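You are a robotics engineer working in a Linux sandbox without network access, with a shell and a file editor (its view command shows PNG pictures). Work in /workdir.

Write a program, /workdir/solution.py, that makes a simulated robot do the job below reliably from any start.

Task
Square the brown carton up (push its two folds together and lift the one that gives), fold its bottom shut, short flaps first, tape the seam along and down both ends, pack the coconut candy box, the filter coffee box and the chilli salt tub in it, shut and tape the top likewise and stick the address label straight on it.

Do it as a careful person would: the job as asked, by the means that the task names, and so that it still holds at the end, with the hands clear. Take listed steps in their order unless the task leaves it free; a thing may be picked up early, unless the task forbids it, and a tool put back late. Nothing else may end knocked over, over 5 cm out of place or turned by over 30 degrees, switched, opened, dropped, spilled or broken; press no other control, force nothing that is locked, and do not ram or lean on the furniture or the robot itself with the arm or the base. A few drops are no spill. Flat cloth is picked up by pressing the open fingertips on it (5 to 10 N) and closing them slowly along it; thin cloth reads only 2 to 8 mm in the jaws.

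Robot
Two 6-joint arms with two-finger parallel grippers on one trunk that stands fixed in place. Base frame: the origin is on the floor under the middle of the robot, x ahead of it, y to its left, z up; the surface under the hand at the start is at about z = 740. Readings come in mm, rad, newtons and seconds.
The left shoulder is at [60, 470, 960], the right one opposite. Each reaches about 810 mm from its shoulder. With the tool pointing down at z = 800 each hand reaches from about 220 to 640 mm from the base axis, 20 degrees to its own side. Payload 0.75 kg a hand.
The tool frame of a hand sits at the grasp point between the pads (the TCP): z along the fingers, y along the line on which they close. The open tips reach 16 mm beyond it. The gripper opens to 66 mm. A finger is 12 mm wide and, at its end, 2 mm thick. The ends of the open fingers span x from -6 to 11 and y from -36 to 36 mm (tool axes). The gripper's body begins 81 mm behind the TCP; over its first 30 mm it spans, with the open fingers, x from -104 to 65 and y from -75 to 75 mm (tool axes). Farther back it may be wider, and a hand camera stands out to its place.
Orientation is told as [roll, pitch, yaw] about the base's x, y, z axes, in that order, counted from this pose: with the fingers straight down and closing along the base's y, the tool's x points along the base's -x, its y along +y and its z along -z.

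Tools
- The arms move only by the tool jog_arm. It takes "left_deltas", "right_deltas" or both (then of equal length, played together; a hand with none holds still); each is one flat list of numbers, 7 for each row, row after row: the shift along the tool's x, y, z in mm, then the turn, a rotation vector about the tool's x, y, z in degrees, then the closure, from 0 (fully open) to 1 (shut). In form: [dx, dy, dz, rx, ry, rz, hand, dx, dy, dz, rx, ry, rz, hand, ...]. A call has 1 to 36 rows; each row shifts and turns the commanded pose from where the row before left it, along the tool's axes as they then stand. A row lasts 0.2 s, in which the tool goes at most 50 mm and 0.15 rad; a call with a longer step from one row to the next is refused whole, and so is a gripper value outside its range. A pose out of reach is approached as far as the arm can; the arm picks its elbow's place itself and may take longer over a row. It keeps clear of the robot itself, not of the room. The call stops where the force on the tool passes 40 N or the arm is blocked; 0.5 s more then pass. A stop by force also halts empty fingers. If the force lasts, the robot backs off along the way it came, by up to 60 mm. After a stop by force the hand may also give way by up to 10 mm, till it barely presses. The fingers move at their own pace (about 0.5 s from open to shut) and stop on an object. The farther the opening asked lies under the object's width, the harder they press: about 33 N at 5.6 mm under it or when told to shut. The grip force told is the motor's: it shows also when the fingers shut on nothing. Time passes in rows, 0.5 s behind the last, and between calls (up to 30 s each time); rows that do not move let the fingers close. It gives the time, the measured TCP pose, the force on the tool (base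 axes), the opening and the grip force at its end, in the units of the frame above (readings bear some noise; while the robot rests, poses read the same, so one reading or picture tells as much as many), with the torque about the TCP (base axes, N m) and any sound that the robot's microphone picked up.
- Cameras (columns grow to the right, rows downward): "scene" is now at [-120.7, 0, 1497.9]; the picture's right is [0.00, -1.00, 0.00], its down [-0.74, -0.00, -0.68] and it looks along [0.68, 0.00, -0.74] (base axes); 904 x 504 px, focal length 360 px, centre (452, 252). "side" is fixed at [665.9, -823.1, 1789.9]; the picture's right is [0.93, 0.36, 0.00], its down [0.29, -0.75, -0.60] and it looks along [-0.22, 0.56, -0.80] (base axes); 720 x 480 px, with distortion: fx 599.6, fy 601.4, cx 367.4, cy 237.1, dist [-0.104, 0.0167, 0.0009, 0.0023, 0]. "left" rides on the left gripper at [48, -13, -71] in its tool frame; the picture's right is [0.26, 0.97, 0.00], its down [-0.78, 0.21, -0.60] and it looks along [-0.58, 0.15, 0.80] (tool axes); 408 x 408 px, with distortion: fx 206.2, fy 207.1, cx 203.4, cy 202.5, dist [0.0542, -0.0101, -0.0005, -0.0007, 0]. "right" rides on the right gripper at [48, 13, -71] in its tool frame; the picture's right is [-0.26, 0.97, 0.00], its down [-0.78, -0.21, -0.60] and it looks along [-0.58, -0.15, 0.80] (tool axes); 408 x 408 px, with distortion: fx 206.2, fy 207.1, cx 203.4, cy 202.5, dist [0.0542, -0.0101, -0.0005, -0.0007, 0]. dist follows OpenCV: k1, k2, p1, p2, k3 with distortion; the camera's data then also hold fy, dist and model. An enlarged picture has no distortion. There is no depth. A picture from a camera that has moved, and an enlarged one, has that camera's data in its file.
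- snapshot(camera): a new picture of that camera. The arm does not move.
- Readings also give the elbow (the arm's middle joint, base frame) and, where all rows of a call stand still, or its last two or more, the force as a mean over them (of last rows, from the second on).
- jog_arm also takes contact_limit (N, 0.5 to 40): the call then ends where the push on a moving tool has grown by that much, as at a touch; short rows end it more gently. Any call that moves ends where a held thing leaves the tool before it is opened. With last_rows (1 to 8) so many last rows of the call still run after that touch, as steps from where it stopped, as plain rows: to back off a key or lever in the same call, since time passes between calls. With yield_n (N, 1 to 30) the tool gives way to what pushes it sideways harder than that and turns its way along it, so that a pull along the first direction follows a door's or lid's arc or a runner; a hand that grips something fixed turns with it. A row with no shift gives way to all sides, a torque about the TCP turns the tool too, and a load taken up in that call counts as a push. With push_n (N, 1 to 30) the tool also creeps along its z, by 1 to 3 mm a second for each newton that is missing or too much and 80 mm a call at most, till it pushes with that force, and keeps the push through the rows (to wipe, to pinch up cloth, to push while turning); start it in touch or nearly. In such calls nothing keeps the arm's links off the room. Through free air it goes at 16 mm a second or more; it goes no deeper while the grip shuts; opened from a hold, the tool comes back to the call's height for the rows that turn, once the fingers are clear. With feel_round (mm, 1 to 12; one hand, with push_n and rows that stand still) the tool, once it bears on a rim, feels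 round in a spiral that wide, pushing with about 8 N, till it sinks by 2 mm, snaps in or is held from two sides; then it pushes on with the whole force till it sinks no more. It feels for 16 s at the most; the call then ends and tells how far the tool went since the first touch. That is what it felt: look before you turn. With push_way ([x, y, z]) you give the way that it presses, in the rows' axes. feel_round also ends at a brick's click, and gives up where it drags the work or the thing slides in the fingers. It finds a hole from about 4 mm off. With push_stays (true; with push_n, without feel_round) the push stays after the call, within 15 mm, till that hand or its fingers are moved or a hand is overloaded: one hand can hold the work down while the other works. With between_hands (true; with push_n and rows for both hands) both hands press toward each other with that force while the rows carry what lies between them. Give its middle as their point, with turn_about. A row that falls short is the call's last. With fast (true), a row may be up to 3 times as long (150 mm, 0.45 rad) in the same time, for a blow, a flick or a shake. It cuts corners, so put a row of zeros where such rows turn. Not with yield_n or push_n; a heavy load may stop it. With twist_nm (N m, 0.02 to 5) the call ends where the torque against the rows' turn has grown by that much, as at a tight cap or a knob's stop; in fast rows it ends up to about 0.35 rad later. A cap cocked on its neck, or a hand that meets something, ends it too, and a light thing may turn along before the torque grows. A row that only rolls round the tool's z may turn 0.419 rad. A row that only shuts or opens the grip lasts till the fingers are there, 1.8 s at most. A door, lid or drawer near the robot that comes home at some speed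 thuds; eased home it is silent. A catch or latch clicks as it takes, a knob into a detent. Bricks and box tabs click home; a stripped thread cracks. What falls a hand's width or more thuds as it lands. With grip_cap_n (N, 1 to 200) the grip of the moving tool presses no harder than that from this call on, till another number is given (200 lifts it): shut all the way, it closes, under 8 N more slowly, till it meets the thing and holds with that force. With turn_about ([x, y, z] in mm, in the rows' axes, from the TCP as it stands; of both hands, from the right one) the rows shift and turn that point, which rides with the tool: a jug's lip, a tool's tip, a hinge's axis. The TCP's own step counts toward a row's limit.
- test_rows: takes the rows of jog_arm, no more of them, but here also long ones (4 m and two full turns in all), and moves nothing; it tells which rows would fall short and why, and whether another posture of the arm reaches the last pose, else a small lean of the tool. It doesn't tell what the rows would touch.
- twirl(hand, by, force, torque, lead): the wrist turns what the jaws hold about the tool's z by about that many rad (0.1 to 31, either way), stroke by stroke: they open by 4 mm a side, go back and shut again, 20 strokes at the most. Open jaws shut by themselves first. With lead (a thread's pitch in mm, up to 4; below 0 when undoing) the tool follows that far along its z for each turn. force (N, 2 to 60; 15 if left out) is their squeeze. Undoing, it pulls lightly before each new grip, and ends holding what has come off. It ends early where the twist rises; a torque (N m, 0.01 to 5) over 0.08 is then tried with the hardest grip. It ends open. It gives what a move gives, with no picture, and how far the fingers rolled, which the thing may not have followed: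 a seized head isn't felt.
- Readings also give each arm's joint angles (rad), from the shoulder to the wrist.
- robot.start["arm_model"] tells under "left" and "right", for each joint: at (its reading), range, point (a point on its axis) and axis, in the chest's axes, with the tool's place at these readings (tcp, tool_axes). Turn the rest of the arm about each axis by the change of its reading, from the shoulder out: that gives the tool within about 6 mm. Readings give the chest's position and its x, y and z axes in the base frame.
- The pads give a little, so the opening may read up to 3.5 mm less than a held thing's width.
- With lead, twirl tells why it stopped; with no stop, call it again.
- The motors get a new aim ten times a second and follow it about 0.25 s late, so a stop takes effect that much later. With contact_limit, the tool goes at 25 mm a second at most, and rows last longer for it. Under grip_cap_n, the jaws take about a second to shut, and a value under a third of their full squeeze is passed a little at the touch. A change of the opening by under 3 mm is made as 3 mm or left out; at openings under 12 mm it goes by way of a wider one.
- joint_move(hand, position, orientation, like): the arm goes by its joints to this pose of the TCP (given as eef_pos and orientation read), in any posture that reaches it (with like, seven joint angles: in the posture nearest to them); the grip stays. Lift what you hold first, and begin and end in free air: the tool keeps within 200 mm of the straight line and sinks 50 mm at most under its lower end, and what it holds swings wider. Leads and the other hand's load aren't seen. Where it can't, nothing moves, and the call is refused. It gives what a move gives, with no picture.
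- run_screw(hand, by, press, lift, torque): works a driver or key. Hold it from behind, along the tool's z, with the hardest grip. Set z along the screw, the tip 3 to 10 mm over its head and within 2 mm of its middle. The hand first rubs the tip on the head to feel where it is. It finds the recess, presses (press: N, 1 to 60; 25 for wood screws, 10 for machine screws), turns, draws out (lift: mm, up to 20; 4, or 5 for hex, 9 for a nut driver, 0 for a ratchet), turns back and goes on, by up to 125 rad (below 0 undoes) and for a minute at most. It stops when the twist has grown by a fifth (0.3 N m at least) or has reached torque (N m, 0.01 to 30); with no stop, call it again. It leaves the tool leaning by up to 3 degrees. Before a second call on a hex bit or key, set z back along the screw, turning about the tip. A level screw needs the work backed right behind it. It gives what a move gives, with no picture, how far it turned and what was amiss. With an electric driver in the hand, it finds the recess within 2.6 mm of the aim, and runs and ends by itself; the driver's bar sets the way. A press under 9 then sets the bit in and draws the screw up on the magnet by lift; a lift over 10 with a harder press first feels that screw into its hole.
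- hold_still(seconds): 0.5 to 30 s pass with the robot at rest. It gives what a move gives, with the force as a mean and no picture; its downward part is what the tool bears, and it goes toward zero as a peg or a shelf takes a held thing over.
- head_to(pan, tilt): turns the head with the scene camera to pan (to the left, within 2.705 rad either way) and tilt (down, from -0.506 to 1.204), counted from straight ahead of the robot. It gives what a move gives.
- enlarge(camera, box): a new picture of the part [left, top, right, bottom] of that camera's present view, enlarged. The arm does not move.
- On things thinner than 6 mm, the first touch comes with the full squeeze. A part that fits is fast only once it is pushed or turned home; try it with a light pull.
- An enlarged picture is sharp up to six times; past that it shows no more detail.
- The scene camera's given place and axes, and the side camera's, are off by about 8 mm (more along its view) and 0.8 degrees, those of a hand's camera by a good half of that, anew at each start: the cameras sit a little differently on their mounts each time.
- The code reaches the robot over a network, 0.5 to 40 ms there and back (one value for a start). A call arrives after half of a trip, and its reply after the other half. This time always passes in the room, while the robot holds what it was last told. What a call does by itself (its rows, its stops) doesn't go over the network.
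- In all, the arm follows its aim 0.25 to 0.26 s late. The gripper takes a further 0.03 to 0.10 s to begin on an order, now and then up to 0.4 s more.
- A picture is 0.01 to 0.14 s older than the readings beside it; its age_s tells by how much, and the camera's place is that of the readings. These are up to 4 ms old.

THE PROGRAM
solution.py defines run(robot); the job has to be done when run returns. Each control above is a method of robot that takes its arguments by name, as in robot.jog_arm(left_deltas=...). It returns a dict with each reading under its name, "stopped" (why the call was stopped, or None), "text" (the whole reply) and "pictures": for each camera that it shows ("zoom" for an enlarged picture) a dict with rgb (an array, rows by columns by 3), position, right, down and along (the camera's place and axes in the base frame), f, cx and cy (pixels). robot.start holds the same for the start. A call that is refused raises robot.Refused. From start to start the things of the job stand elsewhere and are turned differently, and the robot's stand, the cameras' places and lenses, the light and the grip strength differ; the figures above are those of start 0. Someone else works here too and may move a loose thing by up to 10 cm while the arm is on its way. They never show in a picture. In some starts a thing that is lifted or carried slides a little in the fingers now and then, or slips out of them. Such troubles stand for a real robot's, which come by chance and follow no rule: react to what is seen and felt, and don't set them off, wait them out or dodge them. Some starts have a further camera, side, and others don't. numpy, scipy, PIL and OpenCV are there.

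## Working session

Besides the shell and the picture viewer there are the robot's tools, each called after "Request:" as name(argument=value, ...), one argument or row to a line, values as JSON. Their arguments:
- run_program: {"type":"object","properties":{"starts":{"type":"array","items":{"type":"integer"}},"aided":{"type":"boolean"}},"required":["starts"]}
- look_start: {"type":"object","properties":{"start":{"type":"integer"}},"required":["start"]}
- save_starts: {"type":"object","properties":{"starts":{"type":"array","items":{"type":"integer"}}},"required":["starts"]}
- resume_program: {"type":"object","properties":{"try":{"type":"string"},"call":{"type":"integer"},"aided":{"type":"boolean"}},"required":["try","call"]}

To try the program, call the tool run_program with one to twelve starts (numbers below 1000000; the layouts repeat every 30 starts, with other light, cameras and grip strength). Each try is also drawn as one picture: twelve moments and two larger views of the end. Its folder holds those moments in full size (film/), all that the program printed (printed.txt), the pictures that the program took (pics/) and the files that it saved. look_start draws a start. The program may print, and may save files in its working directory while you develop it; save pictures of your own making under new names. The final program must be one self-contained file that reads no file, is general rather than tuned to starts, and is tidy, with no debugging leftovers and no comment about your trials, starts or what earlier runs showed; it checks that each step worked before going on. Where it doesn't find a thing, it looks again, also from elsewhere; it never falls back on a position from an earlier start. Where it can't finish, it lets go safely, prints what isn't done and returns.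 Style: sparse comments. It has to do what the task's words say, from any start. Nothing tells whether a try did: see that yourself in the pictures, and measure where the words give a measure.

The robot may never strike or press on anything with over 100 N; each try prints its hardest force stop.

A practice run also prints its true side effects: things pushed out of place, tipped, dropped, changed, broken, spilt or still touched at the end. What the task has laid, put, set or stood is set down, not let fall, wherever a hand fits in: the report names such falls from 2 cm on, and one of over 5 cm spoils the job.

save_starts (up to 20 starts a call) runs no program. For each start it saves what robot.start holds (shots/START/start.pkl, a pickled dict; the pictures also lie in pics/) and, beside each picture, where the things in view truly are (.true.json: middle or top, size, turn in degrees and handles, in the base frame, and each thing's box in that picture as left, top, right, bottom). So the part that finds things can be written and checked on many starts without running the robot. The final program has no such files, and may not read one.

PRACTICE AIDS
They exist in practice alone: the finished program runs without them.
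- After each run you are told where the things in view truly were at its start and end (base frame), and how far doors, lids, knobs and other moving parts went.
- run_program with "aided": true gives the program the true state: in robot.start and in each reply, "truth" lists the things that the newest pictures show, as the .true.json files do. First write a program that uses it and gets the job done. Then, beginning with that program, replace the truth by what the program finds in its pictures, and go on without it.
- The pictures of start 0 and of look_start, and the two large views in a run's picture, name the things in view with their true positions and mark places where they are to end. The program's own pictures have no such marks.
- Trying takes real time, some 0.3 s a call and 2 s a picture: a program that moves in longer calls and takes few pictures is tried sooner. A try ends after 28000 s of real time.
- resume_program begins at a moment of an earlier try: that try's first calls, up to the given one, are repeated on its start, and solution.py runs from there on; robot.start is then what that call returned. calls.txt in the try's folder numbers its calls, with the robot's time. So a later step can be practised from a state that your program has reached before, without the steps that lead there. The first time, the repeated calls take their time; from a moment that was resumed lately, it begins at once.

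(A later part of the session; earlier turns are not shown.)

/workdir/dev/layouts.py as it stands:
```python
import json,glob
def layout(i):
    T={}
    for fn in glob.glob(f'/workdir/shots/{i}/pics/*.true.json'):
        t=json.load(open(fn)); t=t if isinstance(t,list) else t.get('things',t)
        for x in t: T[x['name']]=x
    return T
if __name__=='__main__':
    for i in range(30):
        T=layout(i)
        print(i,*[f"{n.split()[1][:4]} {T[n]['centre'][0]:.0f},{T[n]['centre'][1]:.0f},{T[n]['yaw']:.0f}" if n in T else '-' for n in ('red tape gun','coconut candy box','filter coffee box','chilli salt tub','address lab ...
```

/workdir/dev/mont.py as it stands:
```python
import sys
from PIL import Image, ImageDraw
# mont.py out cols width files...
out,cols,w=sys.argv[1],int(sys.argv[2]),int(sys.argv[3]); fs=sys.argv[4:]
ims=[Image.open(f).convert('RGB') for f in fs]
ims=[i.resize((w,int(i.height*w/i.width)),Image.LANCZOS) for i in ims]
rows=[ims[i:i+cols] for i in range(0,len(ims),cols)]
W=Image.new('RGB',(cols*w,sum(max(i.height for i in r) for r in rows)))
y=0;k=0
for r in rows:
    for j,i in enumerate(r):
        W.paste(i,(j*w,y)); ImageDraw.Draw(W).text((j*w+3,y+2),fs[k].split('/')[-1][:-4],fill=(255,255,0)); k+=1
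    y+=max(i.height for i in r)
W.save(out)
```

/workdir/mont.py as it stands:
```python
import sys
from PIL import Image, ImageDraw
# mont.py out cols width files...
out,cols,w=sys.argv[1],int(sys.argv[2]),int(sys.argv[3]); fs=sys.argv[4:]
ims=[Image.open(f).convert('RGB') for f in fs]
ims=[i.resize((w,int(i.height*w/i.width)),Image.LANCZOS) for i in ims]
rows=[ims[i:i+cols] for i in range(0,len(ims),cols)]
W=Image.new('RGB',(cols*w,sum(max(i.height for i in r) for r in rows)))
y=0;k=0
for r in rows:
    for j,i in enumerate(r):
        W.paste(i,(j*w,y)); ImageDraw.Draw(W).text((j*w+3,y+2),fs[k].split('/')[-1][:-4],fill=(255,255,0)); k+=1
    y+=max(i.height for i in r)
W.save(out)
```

```bash
cd /workdir; cat src/h_pack.py src/i_label.py src/z_run.py; cat dev/tail.py; cat dev/x4.py; cat mk3.sh
```

```text
# ---------------------------------------------------------------- packing

BITE, PACKING_DIP, FLOOR = 16, 65, -SHORT_HINGE

# The right end stays empty, for the short flap there is bent far in.
Slot = namedtuple('Slot', 'x y azimuth roll offset')
SLOTS = {CANDY.name: Slot(27, 48, 0, 14, 14), TUB.name: Slot(-49, -10, 180, 0, 0), COFFEE.name: Slot(32, -10, 0, 0, 0)}


def footprint(good, pose):
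    return pose.place(cuboid(np.linspace(-.5, .5, 7) * good.length, np.linspace(-.5, .5, 3) * good.width, (0,)))


class Grasp(namedtuple('Grasp', 'good turn dip offset')):
    """How the fingers take a good across its width."""

    def on(self, pose, up=0, gap=OPEN):
        P = pose.at(*Rz(self.turn) @ vec(self.offset, 0, self.good.height / 2 - BITE))
        return Way(P + Z * up, pose.R @ aimed(self.turn, self.dip), gap)


def grasps(job, good, pose, dips, offset=0):
    """The grasps that have room, the roomiest first."""
    options = [Grasp(good, turn, dip, offset) for dip in dips for turn in range(0, 360, 30 if good.axis == 'z' else 180)]
    rooms = {g: min(clearance(hand_points(g.on(pose, up)), obstacles(job, good)) for up in (0, 30, 60)) for g in options}
    return sorted((g for g in options if rooms[g] > 1), key=lambda g: -min(rooms[g], 8))


def into_carton(job, grasp, pose):
    box, (x, y, azimuth, roll, _) = job.box, SLOTS[grasp.good.name]
    R = box.R @ Rx(roll) @ aimed(azimuth, PACKING_DIP)
    low = FLOOR + grasp.good.height - BITE + 2 + roll / 3
    stops = (x / 2, y / 3, 185), (x * .7, y / 2, 100), (x * .9, y / 2, 30), (x, y, low + 20), (x, y, low)
    lifted = grasp.on(pose, 90, 0)
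    beside = box.at(10, 205, 185) if pose.P[1] > box.P[1] + 205 else vec(*pose.P[:2], box.P[2] + 185)
    return [lifted, Way(beside, lifted.towards(Way(ZERO, R), 2)[0].R, 0)] + [Way(box.at(*stop), R, 0) for stop in stops]


def packing_grasp(job, good, pose):
    for grasp in grasps(job, good, pose, (PACKING_DIP,), SLOTS[good.name].offset):
        if job.right.best_posture([grasp.on(pose, 90), grasp.on(pose)] + into_carton(job, grasp, pose))[0] > .08:
            return grasp


def handover(job, good):
    """A grasp for the left hand and a free place where the right hand can take the good."""
    pose, blocks = job.goods[good], obstacles(job, good)
    options = [g for g in grasps(job, good, pose, (85, 70, 55, 45))
               if job.left.best_posture([g.on(pose, 90), g.on(pose)])[0] > .08]
    places = [(x, y, yaw) for x in range(300, 521, 25) for y in range(-20, 171, 25) for yaw in (0, 30, 60) if x > job.edge + 50]
    for x, y, yaw in sorted(places, key=lambda p: math.hypot(p[0] - job.work[0], p[1] - 50) + abs(p[2] - 30)):
        there = Pose(vec(x, y, pose.P[2]), Rz(yaw))
        if not options or clearance(footprint(good, there), blocks) < 22 or not packing_grasp(job, good, there):
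            continue
        for grasp in options:
            for turn in (0, -60) if good.axis == 'z' else (0, 180):
                place = Pose(there.P, there.R @ Rz(turn - grasp.turn))
                ways = [grasp.on(pose, 90), grasp.on(pose), grasp.on(pose, 90), grasp.on(place, 90), grasp.on(place)]
                if clearance(hand_points(ways[-1]), blocks) > 5 and job.left.best_posture(ways)[0] > .08:
                    return grasp, place


def pick(job, arm, grasp, onward):
    """Take the good, if a last look from close by still finds it in its place."""
    good, pose = grasp.good, job.goods[grasp.good]
    arm.enter([grasp.on(pose, 90), grasp.on(pose)] + onward)
    arm.go(grasp.on(pose, 42), step=20)
    seen, quality = fit_good(arm.look(), good, [(*pose.P[:2], pose.yaw)], TABLE, ['table'])
    print('close', arm.side, good.colour, grasp[1:], (seen.P - pose.P).round(1)[:2], round(wrap(seen.yaw - pose.yaw), 1), round(quality, 2), truth_good(job, good, pose))  # DEV
    if quality < .7 or norm(seen.P - pose.P) > 16 or abs(wrap(seen.yaw - pose.yaw)) > 12:
        raise Failed(f'the {good.name} has been moved')
    arm.go(grasp.on(pose, 26), grasp.on(pose, 8), step=8)
    if arm.now.P[2] - arm.goal.P[2] < 5:
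        arm.go(grasp.on(pose), step=8)
        arm.grip(0, grip_cap_n=10)
    print('gripped', lags(job), truth_good(job, good, pose))  # DEV
    if min(abs(arm.gap + 1.5 - size) for size in (good.width, good.height)) > 4:
        arm.grip(OPEN)
        raise Failed(f'the {good.name} is not in the fingers')


def carry(job, arm, good, ways):
    """Carry the good along the waypoints and let go of it at the last."""
    arm.load = TIP, Z * 1.2
    try:
        arm.go(*ways[:-2], step=22)
        arm.go(*ways[-2:], step=12)
    finally:
        print('carried', lags(job), truth_good(job, good, job.box), truth_box(job)[:45])  # DEV
        arm.load = ZERO, ZERO
        arm.grip(min(OPEN, max(arm.gap, good.width) + 12))


def drag(job, good):
    """Slide a good that is hemmed in to where it has more room, under the fingertips."""
    left, pose, blocks = job.left, job.goods[good], obstacles(job, good)

    def worth(shift):
        rooms = [clearance(footprint(good, pose) + shift * u, blocks) for u in (.25, .5, .75, 1)]
        end = pose.P + shift
        free = min(rooms) > 0 and end[0] > job.edge + 50
        return free, min(rooms[-1], 70) - norm(end[:2] - (job.work[0], 170)) / 5

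    shift = max((Rz(a) @ X * length for a in range(0, 360, 20) for length in (45, 90)), key=worth)
    top = Way(pose.at(0, 0, good.height / 2), aimed(heading(pose.P - SHOULDER['left']), 62), 16)
    path = [top.moved(Z * 15), top.pushing(-Z * 5), top.moved(shift).pushing(unit(shift) * 2 - Z * 5), top.moved(shift + Z * 20)]
    left.enter([top.moved(Z * 90)] + path)
    left.go(*path, step=10)


def look_inside(job):
    """Which goods lie in the carton, and where, as the right hand's camera sees it from above."""
    right, box = job.right, job.box
    view = Way(box.at(0, -55, 160), box.R @ frame(vec(0, sin(-25), -cos(25)), Y), OPEN)
    if right.parked or right.room(right.plan, [view]) < .05:
        right.enter([view.moved(Z * 30), view])
    right.go(view)
    sight = right.look()
    Image.fromarray(sight.rgb).save(f'in{job.rig.n}.png')  # DEV
    inside = sight.draw([box.place(cuboid((-80, 80), (-110, 110), (FLOOR, LID)))]) > 0
    job.packed = {}
    for good in GOODS:
        for _, outline in sight.blobs(sight.colour('orange' if good.axis else good.colour) & inside, box.P[2] + FLOOR + good.height, 700)[:1]:
            job.packed[good.name] = (outline - box.P) @ box.R
            print('inside', good.colour, job.packed[good.name].min(0)[:2].round(), job.packed[good.name].max(0)[:2].round(), truth_good(job, good, box))  # DEV


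def pack_next(job):
    """Pack the first good that can be got at, or bring it nearer to that."""
    left, right = job.left, job.right
    for good, pose in job.goods.items():
        if grasp := packing_grasp(job, good, pose):
            ways = into_carton(job, grasp, pose)
            pick(job, right, grasp, ways)
            carry(job, right, good, ways)
            right.go(*[way.opened(right.goal.gap) for way in ways[-2:1:-1]], step=20)
            return look_inside(job)
        if plan := handover(job, good):
            grasp, place = plan
            ways = [grasp.on(pose, 90, 0), grasp.on(place, 90, 0), grasp.on(place, 15, 0), grasp.on(place, -1, 0)]
            pick(job, left, grasp, ways)
            job.goods[good] = place
            carry(job, left, good, ways)
            return left.shift(Z * 90, step=20)
    drag(job, next(iter(job.goods)))


def pack(job):
    if job.tries:
        see_box(job, STRAIGHT)
        look_inside(job)
    for _ in range(12):
        job.rig.withdraw()
        if len(job.packed) == len(GOODS):
            return
        see_box(job, STRAIGHT)
        see_label(job)
        see_goods(job)
        pack_next(job)
    raise Failed('the goods did not get into the carton')


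# ---------------------------------------------------------------- the label

def pinching(label, x, z, dip, gap=0):
    """The fingers above and below the near end of a label at that pose."""
    return Way(label.at(x, 0, z), label.R @ aimed(0, dip) @ Rz(90), gap)


def label_place(box):
    return Pose(box.at(-39, 0, LID), box.R @ Rz(-90))


def laying(place):
    """The drooping end touches first, and stays where it is while the rest comes down."""
    return [pinching(place, *s) for s in ((-100, 110, 8), (-36, 58, 8), (-36, 32, 8), (-39, 12, 28))]


def take_label(job):
    left, label = job.left, see_label(job)
    path = [pinching(label, *s) for s in ((-95, 90, 30, 26), (-80, -3, 24, 26), (-42, -3, 24, 26), (-45, 35, 24), (-60, 110, 15))]
    left.enter(path + laying(label_place(job.box)))
    left.go(path[1], step=20)
    share = job.rig.look(label.P, 240).share([label.place(LABEL)], 'white')
    print('label share', round(share, 2))  # DEV
    if share < .45:
        raise Failed('the label has been moved')
    left.go(path[2], step=10)
    left.grip(0, grip_cap_n=200)
    print('pinch', lags(job), truth_label(job, label))  # DEV
    left.go(path[3], step=10)
    left.go(path[4], *laying(label_place(job.box))[:2], step=20, hold=3)


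def find_held_label(sight, way):
    """The pose that the label in the fingers would have if it lay level."""
    level = Pose(way.P, Rz(heading(way.R[:, 2])))

    def pose(along, aside, yaw):
        return Pose(level.at(0, aside, 0), level.R @ Rz(yaw)).at(42 + along, 0, 0), level.R @ Rz(yaw)

    def shape(along, aside, yaw, droop):
        P, R = pose(along, aside, yaw)
        start, parts = P - R @ vec(57, 0, -2), []
        for dip in (8, 8 + droop * .7, 8 + droop):
            parts.append(Pose(start, R @ Ry(dip)).place(cuboid((0, 38), (-38, 38), (0,))))
            start = start + R @ Ry(dip) @ X * 38
        return parts

    x, quality = sight.fit([(shape, ['white'], ['card', 'table'])], [(0, 0, yaw, 30) for yaw in (-20, 0, 20)], (4, 4, 4, 8))
    print('held label', x.round(1), round(quality, 2))  # DEV
    if quality < .8:
        raise Failed('the label is not seen in the fingers')
    return x


def stick_label(job):
    rig, left, right = job.rig, job.left, job.right
    rig.withdraw()
    box = see_box(job, SHUT)
    take_label(job)
    place = label_place(see_box(job, SHUT))
    along, aside, yaw, _ = find_held_label(rig.look(place.at(0, 0, 40), 220), left.now)
    print(truth_label(job, place))  # DEV
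    shot(job, 'b', job.box.at(0, 0, 70), 280, False)  # DEV
    path = laying(place)

    def pressing(x, z=0, force=0, gap=36):
        return Way(place.at(x, 0, z), place.R @ aimed(180, 65), gap, -Z * force)

    def dab(x):
        right.go(pressing(x, 20), pressing(x), pressing(x, 0, 12), step=12, hold=3)
        print('dab', lags(job), truth_label(job, place))  # DEV
        right.go(pressing(x), pressing(x, 20), step=12)

    right.enter([pressing(110, 90), pressing(38, 25), pressing(-45)])
    left.go(*path[1:], step=8, turn=.06)
    print('laid', lags(job), truth_label(job, place))  # DEV
    left.go(*path[-2:0:-1], step=8, turn=.06); print('relift', lags(job), truth_label(job, place)); left.go(*path[1:], step=8, turn=.06)  # DEV
    dab(38)
    dab(4)
    left.go(path[-1].moved(Z * 3).opened(12), hold=3)
    left.go(pinching(place, -80, 24, 28, 12), pinching(place, -150, 80, 28, 12), step=12)
    dab(-38)
    hold = holding_flaps(box).moved(box.R @ Y * 14)
    left.go(hold.moved(vec(0, 40, 70)), hold.moved(Z * 15), hold, hold.pushing(-Z * 20), step=20)
    for gap in (16, 56):
        right.go(pressing(-48, 15, 0, gap), pressing(-48, 0, 0, gap), pressing(-48, 0, 6, gap), pressing(48, 0, 6, gap),
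                 pressing(48, 0, 0, gap), pressing(48, 20, 0, gap), step=12)
        print('wiped', lags(job), truth_label(job, place), truth_box(job)[:34])  # DEV
    rig.withdraw()
    check_label(job)


def check_label(job):
    place = label_place(see_box(job, SHUT))
    label = search(job.rig, lambda sight: find_label(sight, place.P[2], lambda p: norm(p - place.P[:2]) < 60), place.P)
    print('label at', ((label.P - place.P) @ job.box.R).round(1), round(wrap(label.yaw - place.yaw, 180), 1), truth_label(job, place))  # DEV
    shot(job, 'end', job.box.at(0, 0, 30), 300)  # DEV
    if abs(wrap(label.yaw - place.yaw, 180)) > 8:
        raise Failed('the label is not straight')


# ---------------------------------------------------------------- the job

STEPS = [('finding the things', survey, 2), ('squaring the carton up', square_up, 5), ('standing it bottom up', stand, 3),
         ('folding the bottom shut', shut, 4), ('taping the bottom', tape, 6), ('turning the carton upright', turn_over, 3),
         ('packing the goods', pack, 8), ('folding the top shut', shut, 4), ('taping the top', tape, 6),
         ('sticking the label on', stick_label, 2)]


def let_go(job):
    """Put the tape gun down if it is in the hand, and park both arms."""
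    for _ in range(3):
        try:
            if job.gun and job.right.gap > 10:
                clear_gun(job)
                put_gun_back(job)
            job.gun = None
            return job.rig.withdraw()
        except Failed as failure:
            print('While letting go:', failure)


def attempt(job, name, step, tries):
    tries = min(tries, TRIES)  # DEV
    for job.tries in range(tries):
        try:
            step(job)
            return True
        except Failed as failure:
            print(f'Trouble {name}: {failure}.')
            trouble(job, failure)  # DEV
            let_go(job)
    return False


def run(robot):
    job = Job(Rig(robot))
    begin(job)  # DEV
    for done, step in enumerate(STEPS):
        if done < job.done: continue  # DEV
        if done >= LAST: return  # DEV
        if not attempt(job, *step):
            print('Not done:', ', '.join(name for name, _, _ in STEPS[done:]) + '.')
            return
        job.done = done + 1; mark(job, step[1].__name__)  # DEV
    print('The carton is packed, taped and labelled.')


# ================================================================ DEV
import pickle, glob, time, traceback
from PIL import Image
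np.set_printoptions(linewidth=200, formatter={'float': lambda v: f'{v:.4g}' if abs(v) > .005 else '0'})
TRUTH = {}
LAST = 99
TRIES = 2
_call = Rig.call
def _counted(self, tool, **k):
    self.n = getattr(self, 'n', 0) + 1
    r = _call(self, tool, **k)
    self.t = r.get('time', getattr(self, 't', 0))
    for t in r.get('truth') or []: TRUTH[t['name'].replace('brown carton ', '')] = t
    if r.get('stopped'): print('STOP', self.n, r['stopped'][:130])
    if 'as far as the arm can' in r.get('text', ''): print('SHORT', self.n, r['text'].split('as far as the arm can')[1][:100])
    for l in r.get('text', '').split('\n'):
        if 'heard' in l.lower(): self.heard = getattr(self, 'heard', []) + [l[7:70]]
    for h in SHOULDER:
        if h + '_wrist_force' in r: getattr(self, h).F = vec(*r[h + '_wrist_force'])
    return r
Rig.call = _counted
def truth(job):
    if 'truth' in job.rig.robot.start: job.rig.call('snapshot', camera='scene')
    return TRUTH
def truth_lying(job):
    T = truth(job)
    if 'brown carton' not in T: return ''
    c = T['brown carton']; return f"| true {c['centre']} {c['yaw'] + 90} tilt {c['tilt']} wall {T['left wall']['now']}"
def truth_box(job):
    T = truth(job)
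    if not {'brown carton', 'left wall', 'right wall'} <= set(T): return ''
    c = T['brown carton']; P = (vec(*T['left wall']['centre']) + vec(*T['right wall']['centre'])) / 2
    f = lambda e: [round(T.get(f'{n} {e} flap', {'now': -99})['now']) for n in ('back', 'left', 'front', 'right')]
    return f"| true {P.round()} {wrap(c['yaw'] + 90, 180)} tilt {c['tilt']} wall {T['left wall']['now']} bot {f('bottom')} top {f('top')}"
def lags(job):
    h = getattr(job.rig, 'heard', []); job.rig.heard = []
    return ' '.join(f"{a.side[0]} {(a.now.P - a.goal.P).round()} F{a.F.round()} w{a.gap:.0f}" for a in job.rig.arms) + (f' {h}' if h else '')
def compare(job):
    T = truth(job); out = []
    for n, p in [(g.name, p) for g, p in job.goods.items()] + [('red tape gun', job.gun_home), ('address label', job.label)]:
        if n in T: out.append(f"{n.split()[1]} {(p.P - T[n]['centre'])[:2].round(1)} {wrap(heading(p.R[:, 0]) - T[n]['yaw'], 90):.1f}")
    print('errors', *out, 'work', job.work)
def shot(job, name, P=None, size=420, side=True):
    P = vec(380, -220, 840) if P is None else P
    Image.fromarray(job.rig.look(P, size).rgb).save(name + 'c.png')
    c = SIDE.get('c')
    if c and side:
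        s = Sight(dict(c, rgb=None), np.zeros(6)); u = s.project(P); h = vec(1.5, 1) * size * s.scale(P) / 2
        box = np.r_[np.maximum(u - h, 0), np.minimum(u + h, (720, 480))]
        Image.fromarray(job.rig.call('enlarge', camera='side', box=[int(v) for v in box])['pictures']['zoom']['rgb']).save(name + 'i.png')
SIDE = {}
def plain(v):
    if isinstance(v, Pose): return ('@pose', v.P, v.R)
    if isinstance(v, Way): return ('@way', *v)
    if isinstance(v, Good): return ('@good', *v)
    if isinstance(v, Sight): return ('@sight', dict(v.picture, rgb=v.rgb[..., :0]))
    if isinstance(v, dict): return {plain(k): plain(x) for k, x in v.items()}
    return v
def unplain(v):
    if isinstance(v, tuple) and v and isinstance(v[0], str):
        if v[0] == '@pose': return Pose(*v[1:])
        if v[0] == '@way': return Way(*v[1:])
        if v[0] == '@good': return Good(*v[1:])
        if v[0] == '@sight': return Sight(v[1], np.zeros(6))
    if isinstance(v, dict): return {unplain(k): unplain(x) for k, x in v.items()}
    return v
def objs(job): return job, job.rig, job.left, job.right
def mark(job, name):
    job.rig.wait(.5)
    st = [plain({k: v for k, v in o.__dict__.items() if k not in ('rig', 'robot', 'left', 'right', 'arms')}) for o in objs(job)]
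    with open('state2.pkl', 'ab') as f: pickle.dump((job.rig.t, np.r_[job.left.motors, job.right.motors], st, TRUTH, SIDE), f)
    print('MARK', name, job.rig.n, 't', round(job.rig.t))
def restore(job):
    import os
    t = job.rig.robot.start['time']; key = np.r_[job.left.motors, job.right.motors]; found = []
    for fn in sorted(glob.glob('../*_' + os.getcwd().split('_')[-1] + '/state2.pkl'), reverse=True)[:12]:
        with open(fn, 'rb') as f:
            while True:
                try: t1, k1, st, T, S = pickle.load(f)
                except EOFError: break
                found.append((abs(t1 - t) / (300 + t * 2) + np.abs(k1 - key).max(), fn, t1, st, T, S))
    d, fn, t1, st, T, S = min(found, key=lambda o: o[0])
    print('RESTORED', fn, round(d, 3), t1, t)
    if d > .12: raise SystemExit('NOT RESTORED')
    for o, d in zip(objs(job), st): o.__dict__.update({k: v for k, v in unplain(d).items() if k not in ('motors', 'told', 'gap', 'n')})
    TRUTH.update(T); SIDE.update(S); job.rig.wide.correct(job.rig.camera_error)
    job.rig.n = [s['n'] for s in st if 'n' in s][0]
def begin(job):
    robot = job.rig.robot; job.done = 0
    if robot.start['time'] > 0: restore(job)
    elif 'side' in robot.start['pictures']: SIDE['c'] = dict(robot.start['pictures']['side'], rgb=None)
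def trouble(job, e):
    print('  FAILED call', job.rig.n, 't', round(job.rig.t), lags(job), truth_box(job), [f'{l.name}:{l.lineno}' for l in traceback.extract_tb(e.__traceback__)[2:5]]); shot(job, f'fail{job.rig.n}')
import builtins
def print(*a, **k):
    with open('log.txt', 'a') as f: builtins.print(*a, **k, file=f)
    if a and str(a[0]).startswith(('Trouble', 'Not done', 'The carton is', 'While')): builtins.print(*a, **k)
IN_LINE_ = frame(-X, Z)
def truth_gun(job):
    T = truth(job)
    if 'red tape gun' not in T: return None
    g = T['red tape gun']; C = vec(*g['centre']); H = vec(*g['handles'][0]); R1 = job.right.now.R @ IN_LINE_ if C[2] > 800 else Rz(g['yaw'])
    def res(w):
        R = rot(w) @ R1; hx = math.hypot(R[0, 0], R[1, 0])
        return np.r_[(R @ vec(-93.2, -17, 0) - (H - C)) / .5, (math.acos(np.clip(R[2, 2], -1, 1)) / DEG - g['tilt']) / .4, hx * wrap(heading(R[:, 0]) - g['yaw']) / .4, w / .3]
    return Pose(C, rot(least_squares(res, np.ones(3) * .01).x) @ R1)
def gun_rel(job):
    G = truth_gun(job)
    if G is None: return ''
    w = job.right.now; p = w.P - w.R @ job.right.point
    return f'| true roller in tool {(w.R.T @ (G.at(140, -50, 0) - p)).round(1)} turn {(rotvec(w.R.T @ G.R @ IN_LINE_.T) / DEG).round(1)}'
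def roller(job):
    G = truth_gun(job); T = TRUTH
    if G is None: return lags(job)
    c = T['brown carton']; R = Rz(wrap(c['yaw'] + 90, 180)); P = (vec(*T['left wall']['centre']) + vec(*T['right wall']['centre'])) / 2
    h = getattr(job.rig, 'heard', []); job.rig.heard = []; M = R.T @ G.R
    return f"{(R.T @ (G.at(140, -50, 0) - P)).round()} psi {math.atan2(M[1, 0], -M[2, 0]) / DEG:.0f} tilt {M[0, 0] / DEG:.0f} F{job.right.F.round()} box {(P - job.box.P).round()} {h or ''}"
def truth_good(job, good, pose):
    T = truth(job)
    if good.name not in T: return ''
    g = T[good.name]
    return f"| good {(pose.R.T @ (vec(*g['centre']) - pose.P)).round()} yaw {wrap(g['yaw'] - pose.yaw, 180):.0f} tilt {g.get('tilt')}"
def truth_label(job, pose):
    g = truth(job).get('address label')
    return g and f"| label {(pose.R.T @ (vec(*g['centre']) - pose.P)).round()} yaw {wrap(g['yaw'] + 90 - pose.yaw, 180):.0f} tilt {g.get('tilt')}"
_arm_init = Arm.__init__
def _init(self, rig, side, reply):
    _arm_init(self, rig, side, reply if side in reply['pictures'] else dict(reply, pictures={side: {'rgb': np.random.randint(0, 255, (9, 9, 3))}}))
Arm.__init__ = _init
LAST = 5; TRIES = 1
_both = Rig.both
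JOB = {}
_run_tape = run_tape
def run_tape(job, press):
    JOB['j'] = job
    try: _run_tape(job, press)
    finally: JOB.clear()
def both(self, *pairs, **o):
    if not JOB: return _both(self, *pairs, **o)
    job = JOB['j']; r = job.right
    for pair in pairs:
        n = max(1, round(norm(pair[1].P - r.goal.P) / 55))
        for w in r.goal.towards(pair[1].after(r.goal), n):
            _both(self, (pair[0], w), **o)
            print('aim', ((w.P - job.box.P) @ job.box.R)[1:].round(), 'ff', (w.F @ job.box.R)[1:].round(), 'lag', ((r.now.P - w.P) @ job.box.R).round(), f'w{r.gap:.0f}', roller(job))
Rig.both = both
#!/bin/bash
# dev build: ./mk3.sh [extra files]
cat src/[a-z]_*.py dev/tail.py "$@" > solution.py
python3 -c "import solution"
```

```bash
cd /workdir; ls runs | tail -12; for s in 27 18; do echo == $s; cut -c1-220 runs/080_start$s/log.txt; done; ls runs/080_start27/pics | tail -30; ls runs/080_start27/film
```

```text
075_start0
075_start18
075_start19
075_start27
076_start18
076_start19
076_start24
076_start27
077_start27
078_start18
079_start27
080_start27
== 27
RESTORED ../076_start27/state2.pkl 0.012 267.9 267.5
held gun [-29 0 -8.1] 0.93 [-117.2 -36.4 202.2] | true roller in tool [-123 -36.2 200.3] turn [0.7 -29.3 -2.4]
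held gun [20.2 7.1 -9.4] 0.93 [70.9 -36.8 223.2] | true roller in tool [67.2 -36.5 227.4] turn [-0.4 20.5 -2.1]
[0.02, 0.01, 0.01, 0.01, 0.01, 0.01, 0.02]
[0.01, 0.66, 0.65, 0.65, 0.66, 0.65, 0.65]
aim [126 -12] ff [0 0] lag [1 2 -1] w22 [11 134 -17] psi 4 tilt 1 F[9 16 3] box [2 -2 0] ['rip, rip', 'snap']
aim [126 -12] ff [-12 0] lag [5 -32 -1] w23 [13 125 -20] psi 6 tilt 0 F[4 15 -2] box [2 -3 0] 
aim [126 58] ff [-12 0] lag [8 -34 -5] w23 [19 126 49] psi 11 tilt 1 F[0 8 -10] box [2 -3 0] 
aim [131 62] ff [0 0] lag [4 -1 -1] w22 [14 141 56] psi 13 tilt 1 F[10 12 6] box [2 -3 0] 
aim [126 78] ff [0 0] lag [2 3 -1] w22 [10 139 74] psi 21 tilt 1 F[7 10 4] box [2 -3 0] 
aim [107 76] ff [0 0] lag [2 1 0] w22 [10 118 73] psi 26 tilt 1 F[8 8 2] box [2 -3 0] 
aim [107 66] ff [0 -16] lag [-17 -7 -18] w22 [-5 126 51] psi 28 tilt -1 F[2 4 1] box [2 -3 0] ['rip']
aim [50 66] ff [0 -16] lag [-26 7 -24] w23 [-11 126 50] psi 32 tilt -2 F[7 15 0] box [0 -36 0] 
aim [-6 66] ff [0 -16] lag [-10 -2 -9] w23 [9 60 66] psi 34 tilt 0 F[3 4 9] box [0 -36 0] ['rip']
aim [-62 66] ff [0 -16] lag [-10 -5 -10] w23 [12 0 66] psi 35 tilt 0 F[4 4 9] box [0 -36 0] ['rip']
aim [-119 66] ff [0 -16] lag [-11 -1 -11] w23 [12 -53 66] psi 37 tilt -0 F[-5 3 1] box [0 -36 0] ['rip']
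aim [-133 66] ff [0 -8] lag [-7 -4 -8] w22 [11 -76 66] psi 37 tilt -1 F[-2 3 -3] box [0 -36 0] ['rip']
aim [-144 62] ff [0 0] lag [0 3 3] w22 [12 -95 66] psi 47 tilt -2 F[2 0 0] box [0 -36 0] 
aim [-138 42] ff [0 0] lag [5 8 14] w22 [14 -82 65] psi 69 tilt -2 F[2 -1 4] box [0 -36 0] 
aim [-126 42] ff [0 0] lag [6 5 14] w22 [14 -71 66] psi 69 tilt -2 F[4 -7 0] box [0 -36 0] 
aim [-126 42] ff [12 0] lag [-12 28 20] w22 [-4 -52 67] psi 69 tilt -6 F[4 -5 -4] box [0 -36 0] 
aim [-126 55] ff [12 0] lag [-16 28 18] w22 [-8 -54 73] psi 68 tilt -6 F[-1 0 -9] box [0 -36 0] 
aim [-126 -12] ff [12 0] lag [-12 41 47] w24 [-2 -30 65] psi 80 tilt -5 F[-1 -4 14] box [0 -36 0] ['rip']
aim [-126 -12] ff [5 0] lag [11 43 43] w28 [12 -7 66] psi 61 tilt -0 F[-3 -2 10] box [10 -37 0] ['rip']
aim [-136 -12] ff [0 0] lag [14 30 33] w32 [11 -21 66] psi 61 tilt 0 F[-5 6 8] box [16 -37 -1] ['rip']
[12 -214 0] psi 27 tilt -2 F[-4 5 -9] box [1 -36 0] ['rip, snap']
laid l [5 -2 -9] F[5 -2 3] w0 r [3 0 1] F[3 -2 3] w22 [568 -533 771]
back [12.53 -2.802 0] 0.0
box [367 -255 -3.5] 0.99 0.96 | true [368 -254 871] -1.0 tilt 90 wall 88.8 bot [90, 90, 90, 95] top [2, 0, 0, 0]
[0.74, 0.72, 0.71, 0.69, 0.68, 0.69, 0.69, 0.68, 0.67, 0.66, 0.65, 0.65, 0.65, 0.66, 0.65, 0.67, 0.65]
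[0.48, 0.02, 0.01, 0.02]
[0.0, 0.01, 0.03, 0.03]
Trouble taping the bottom: the tape does not cover the seam and both ends.
  FAILED call 300 t 382 l [-2 0 -3] F[0 -1 3] w66 r [0 1 -1] F[2 0 3] w66 | true [368 -254 871] -1.0 tilt 90 wall 88.8 bot [90, 90, 90, 95] top [2, 0, 0, 0] []
Not done: taping the bottom, turning the carton upright, packing the goods, folding the top shut, taping the top, sticking the label on.
== 18
307_scene.json
307_scene.png
309_scene.json
309_scene.png
311_scene.json
311_scene.png
313_scene.json
313_scene.png
315_scene.json
315_scene.png
320_scene.json
320_scene.png
323_zoom.json
323_zoom.png
332_zoom.json
332_zoom.png
333_scene.json
333_scene.png
334_zoom.json
334_zoom.png
335_zoom.json
335_zoom.png
336_zoom.json
336_zoom.png
337_scene.json
337_scene.png
338_zoom.json
338_zoom.png
339_zoom.json
339_zoom.png
00_266s.png
01_289s.png
02_319s.png
03_324s.png
04_328s.png
05_332s.png
06_337s.png
07_341s.png
08_345s.png
09_351s.png
10_366s.png
11_390s.pngcut: runs/080_start18/log.txt: No such file or directory
```

```bash
cd /workdir; python3 mont.py v/a.png 2 740 runs/080_start27/film/03_324s.png runs/080_start27/film/04_328s.png runs/080_start27/film/06_337s.png runs/080_start27/film/08_345s.png; ls runs/080_start27/pics | head -60 | tr '\n' ' '; cat runs/080_start27/calls.txt | sed -n 225,262p | cut -c1-150
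```

```text
243_zoom.json 243_zoom.png 248_zoom.json 248_zoom.png 254_zoom.json 254_zoom.png 255_scene.json 255_scene.png 258_zoom.json 258_zoom.png 259_scene.json 259_scene.png 260_zoom.json 260_zoom.png 264_zoom.json 264_zoom.png 275_scene.json 275_scene.png 277_scene.json 277_scene.png 279_scene.json 279_scene.png 281_scene.json 281_scene.png 283_scene.json 283_scene.png 285_scene.json 285_scene.png 287_scene.json 287_scene.png 289_scene.json 289_scene.png 291_scene.json 291_scene.png 293_scene.json 293_scene.png 295_scene.json 295_scene.png 297_scene.json 297_scene.png 299_scene.json 299_scene.png 301_scene.json 301_scene.png 303_scene.json 303_scene.png 305_scene.json 305_scene.png 307_scene.json 307_scene.png 309_scene.json 309_scene.png 311_scene.json 311_scene.png 313_scene.json 313_scene.png 315_scene.json 315_scene.png 320_scene.json 320_scene.png 225 289.3 s enlarge
226 293.8 s jog_arm
227 297.1 s jog_arm
228 299.6 s jog_arm
229 299.6 s enlarge
230 302.4 s jog_arm
231 304.1 s joint_move
232 306.8 s joint_move
233 309.1 s joint_move
234 310.4 s jog_arm
235 311.3 s jog_arm
236 313.4 s jog_arm
237 317.7 s jog_arm
238 318.7 s jog_arm
239 318.7 s snapshot
240 320.0 s jog_arm
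241 320.0 s snapshot
242 322.2 s jog_arm
243 322.2 s snapshot
244 323.6 s jog_arm
245 323.6 s snapshot
246 325.1 s jog_arm
247 325.1 s snapshot
248 326.4 s jog_arm
249 326.5 s snapshot
250 327.8 s jog_arm
251 327.8 s snapshot
252 329.8 s jog_arm
253 329.8 s snapshot
254 331.7 s jog_arm
255 331.8 s snapshot
256 333.7 s jog_arm
257 333.7 s snapshot
258 335.7 s jog_arm
259 335.7 s snapshot
260 336.8 s jog_arm
261 336.8 s snapshot
262 338.8 s jog_arm
```

View /workdir/v/a.png

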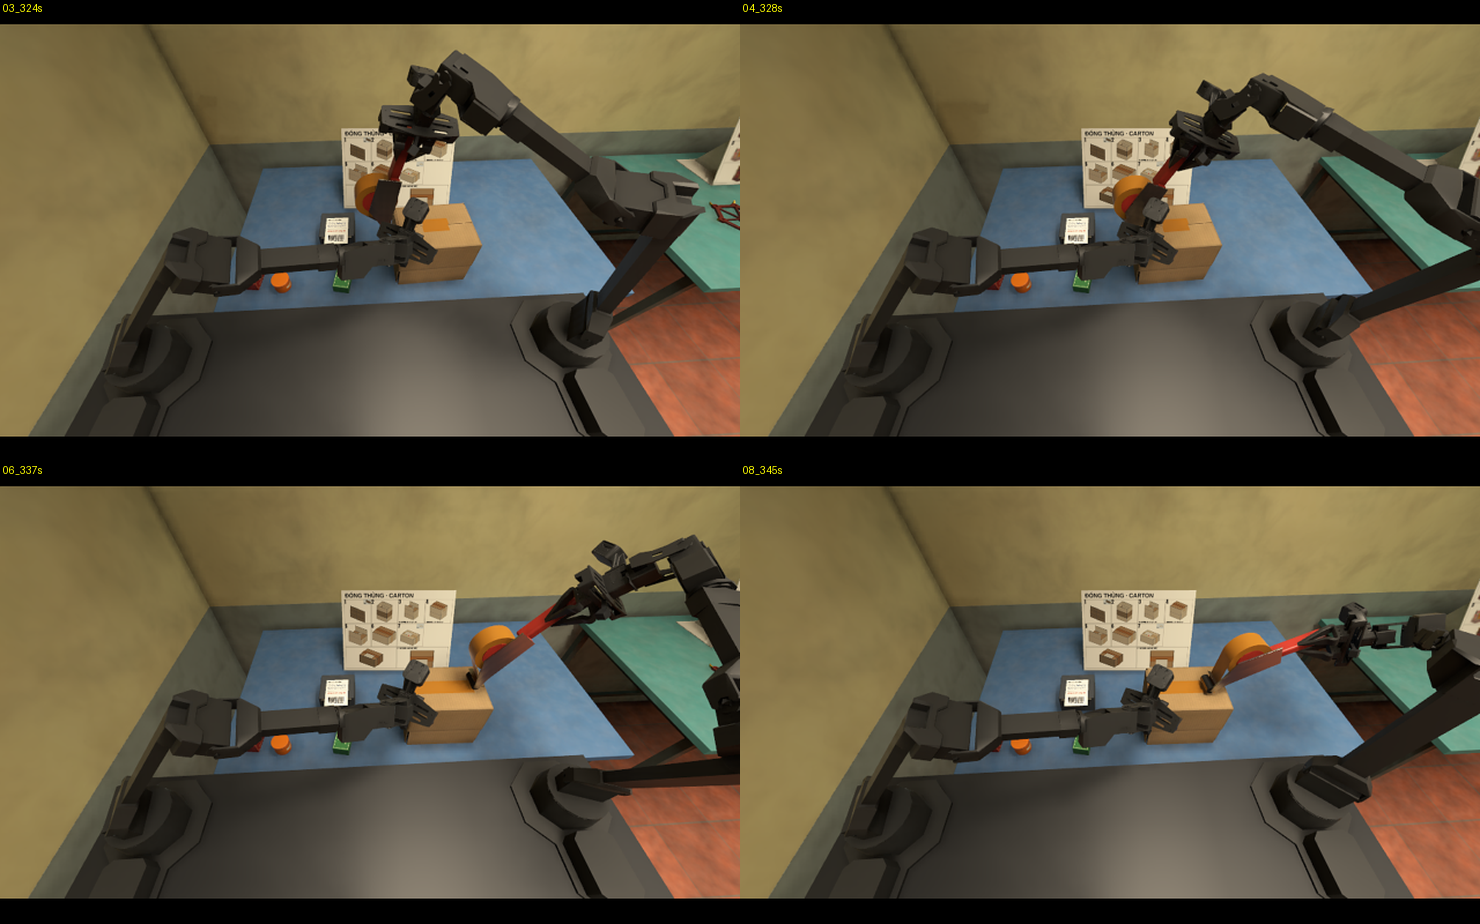

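```bash
cd /workdir; cat dev/sub.py; cat dev/dry.py | head -120
```

```text
def sub(fn,a,b):
    s=open(fn).read(); assert s.count(a)==1,(fn,s.count(a),a); open(fn,'w').write(s.replace(a,b))
def between(fn,a,b,new):
    s=open(fn).read(); i=s.index(a); j=s.index(b,i+1) if b else len(s); open(fn,'w').write(s[:i]+new+s[j:])
"""Kinematic dry run: python3 dev/dry.py [layouts]"""
import sys, pickle, inspect, glob, math
sys.path.insert(0,'/workdir/dev')
from layouts import layout
src=''.join(open(f).read() for f in sorted(glob.glob('/workdir/src/[a-z]_*.py')))
exec('\n'.join(l if not l.endswith('# DEV') else '' for l in src.split('\n')))
GUNS=pickle.load(open('/workdir/dev/guns.pkl','rb'))
EDGES=pickle.load(open('/workdir/dev/edges.pkl','rb'))
W=type('W',(),{})()
def where():
    return [f.function for f in inspect.stack(0)[2:] if f.function not in ('go','play','both','shift','grip','<listcomp>','enter','jump','park','row','_row','fake_call','call','<dictcomp>')][0]
class Dummy:
    def share(s,*a): return 1
def fake_call(rig,tool,**k):
    for a in rig.arms:
        if tool=='jog_arm' and a.side+'_deltas' in k:
            a.motors=a.plan.copy(); a.gap=a.goal.gap
            if a.gap==0:
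                names=[f.function for f in inspect.stack(0)]
                if a.side=='right' and ('take_gun' in names or W.job.gun): a.gap=22
                if 'pick' in names or 'carry' in names: a.gap=W.good.width-1.5
    return {'text':'','stopped':None}
Rig.call=fake_call
Rig.look=lambda *a: Dummy(); Arm.look=lambda *a: Dummy(); Rig.face=lambda *a: 0
def note(kind,val):
    key=(W.step,W.at,kind); W.notes[key]=min(val,W.notes.get(key,1e9))
def check(arm,q,jump=False):
    job=W.job; p,R=chain(arm.side,q)[:2]
    pts=hand_points(Way(p+R@TIP,R,arm.goal.gap))
    blocks=[(pose,vec(*g[2:5])/2) for g,pose in job.goods.items() if not (W.at in('pick','carry','pack_next','drag') and g==W.good or W.at=='drag' or g.name in job.packed)]
    ob=obstacles(job)[len(job.goods):]
    if W.at!='take_label': blocks+=ob[:2]
    if not job.gun and W.at not in('take_gun','put_gun_back'): blocks+=ob[2:7]
    if blocks: note(arm.side[0]+'-things',clearance(pts,blocks))
    note(arm.side[0]+'-table',pts[16:,2].min()-TABLE)
    if jump and job.box: note(arm.side[0]+'-jumpbox',clearance(pts,[(Pose(job.box.P+Z*(0 if job.box.P[2]==INVERTED or not job.folded else -40),job.box.R),vec(84,114,W.top if job.box.P[2]==INVERTED or not job.folded else 94))]))
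    note(arm.side[0]+'-room',100*min((q-LOW).min(),(HIGH-q).min()))
def _row(arm,way):
    q=arm.joints(way,arm.plan); note(arm.side[0]+'-swing',100*(.5-np.abs(q-arm.plan).max())); arm.plan,arm.goal=q,way; check(arm,q); return [0]*7
Arm.row=_row
_play=Rig.play
def play(rig,*a,**k):
    W.at=where(); return _play(rig,*a,**k)
Rig.play=play
def jump(arm,q):
    W.at=where()+'/jump'; W.top=54 if W.job.folded else 131
    for u in np.linspace(0,1,12)[1:]: check(arm,arm.plan+(q-arm.plan)*u,True)
    arm.plan=q; arm.motors=q.copy(); arm.goal=arm.way_at(q)
Arm.jump=jump
Rig.settle=lambda rig: [TABLE+7]*2
def resync(arm): arm.plan,arm.goal=arm.motors,arm.now
Arm.resync=resync
def touch_table(job): job.touches=[1]
def jitter(mm,deg): return vec(*W.rng.uniform(-mm,mm,2),0),Rz(W.rng.uniform(-deg,deg))
def see_flat(job):
    if where()=='make_room':
        W.n+=1
        if W.n==3:
            d,R=jitter(7,3); W.flat=Pose(roomiest_place(job)+d,R)
    job.lying=vec(*W.flat.P[:2],W.flat.yaw,2,0); return W.flat
def see_lying(job,corners,free=0):
    c={(2,8,15):12,(2,20,35,50):22,(40,70,90,112):112,(25,45,75,90,105):91}.get(corners,corners[0])
    job.lying[3]=c; return W.flat,c
def see_box(job,upper,corner=90):
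    if W.seen!=(W.step,where()) and where() not in('unmoved',):
        d,R=jitter(*W.spread); job.box=Pose(vec(*job.work[:2],job.box.P[2])+d,R)
    W.seen=(W.step,where()); return job.box
def see_label(job): return job.label
def see_goods(job): job.goods={g:p for g,p in job.goods.items() if g.name not in job.packed}
def search(rig,find,near=None,height=0): return W.job.gun_home
def find_held_gun(*a): return vec(W.rng.uniform(12,24),W.rng.uniform(-5,5),-3)
def seam_is_bare(job): return where()=='tape'
def bare_spots(*a): return []
def fit_good(sight,good,*a): W.good=good; return W.job.goods[good],1
_pick=pick
def pick(job,arm,grasp,onward): W.good=grasp.good; W.plan.append(arm.side[0]+grasp.good.colour); _pick(job,arm,grasp,onward)
_drag=drag
def drag(job,good):
    W.plan.append('drag'+good.colour); W.good=good; _drag(job,good); job.goods[good]=Pose(vec(*job.left.goal.P[:2],job.goods[good].P[2]),job.goods[good].R)
_li=look_inside
def look_inside(job):
    try: _li(job)
    except AttributeError: pass
    job.packed=dict(W.packed); job.packed[W.good.name]=1; W.packed=dict(job.packed)
def find_held_label(*a): return vec(0,0,0,30)
def check_label(job): pass
def dry(i,seed=0,spread=(14,7),steps=None):
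    T=layout(i); W.rng=np.random.default_rng(seed*100+i); W.notes={}; W.n=0; W.seen=0; W.spread=spread; W.plan=[]; W.packed={}
    rig=Rig.__new__(Rig); rig.arms=[]
    for side in('left','right'):
        a=Arm.__new__(Arm); a.rig,a.side,a.zero,a.mount,a.point,a.load,a.gap=rig,side,np.zeros(6),ZERO,TIP,(ZERO,ZERO),OPEN
        a.outward=Y if side=='left' else -Y; a.goal=Way(gap=OPEN); a.motors=np.r_[PARKED,RESTING]; a.resync(); rig.arms.append(a)
    rig.left,rig.right=rig.arms; rig.wide=Dummy(); rig.wide.origin=vec(-120,0,1498)
    job=W.job=Job(rig); c=T['brown carton inside']; yaw=c['yaw']+90
    W.flat=Pose(vec(*c.get('top',c.get('centre'))[:2],TABLE)+Rz(yaw)@X*45,Rz(yaw))
    job.edge=EDGES.get(i,255); job.work=vec(np.clip(job.edge+90,365,410),WORK_Y,TABLE)
    g=GUNS[i]; job.gun_home=job.gun_left=Pose(vec(g[0],g[1],GUN_HEIGHT),Rz(g[2]))
    job.goods={g:Pose(vec(*T[g.name]['centre']),Rz(T[g.name]['yaw'])) for g in GOODS}
    l=T['address label']; job.label=Pose(vec(*l['centre']),Rz(l['yaw']+90))
    out=[]
    for n,(name,step,_) in enumerate(STEPS[1:],1):
        W.step=f'{n}{step.__name__}'
        try: step(job)
        except Failed as e:
            out.append(f'FAIL {W.step} {[f.function for f in inspect.trace()][1:3]} {str(e)[:70]}')
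            job.gun=None
            for a in rig.arms: a.point=TIP; a.motors=np.r_[PARKED,RESTING]; a.resync()
            if n<=2: job.box=Pose(vec(*job.work[:2],INVERTED),np.eye(3))
            if n==5: job.box,job.folded=Pose(vec(*job.work[:2],UPRIGHT),np.eye(3)),False
            if n==6: job.goods={}
    lim={'things':3,'table':3,'jumpbox':8,'room':4,'swing':20}
    out+=[f'{s}.{a}.{k}={v:.0f}' for (s,a,k),v in W.notes.items() if v<lim[k[2:]]]
    return out
if __name__=='__main__':
    for i in [int(a) for a in sys.argv[1:]] or range(30):
        print(i,*dry(i),W.plan,sep=' | ',flush=True)
```

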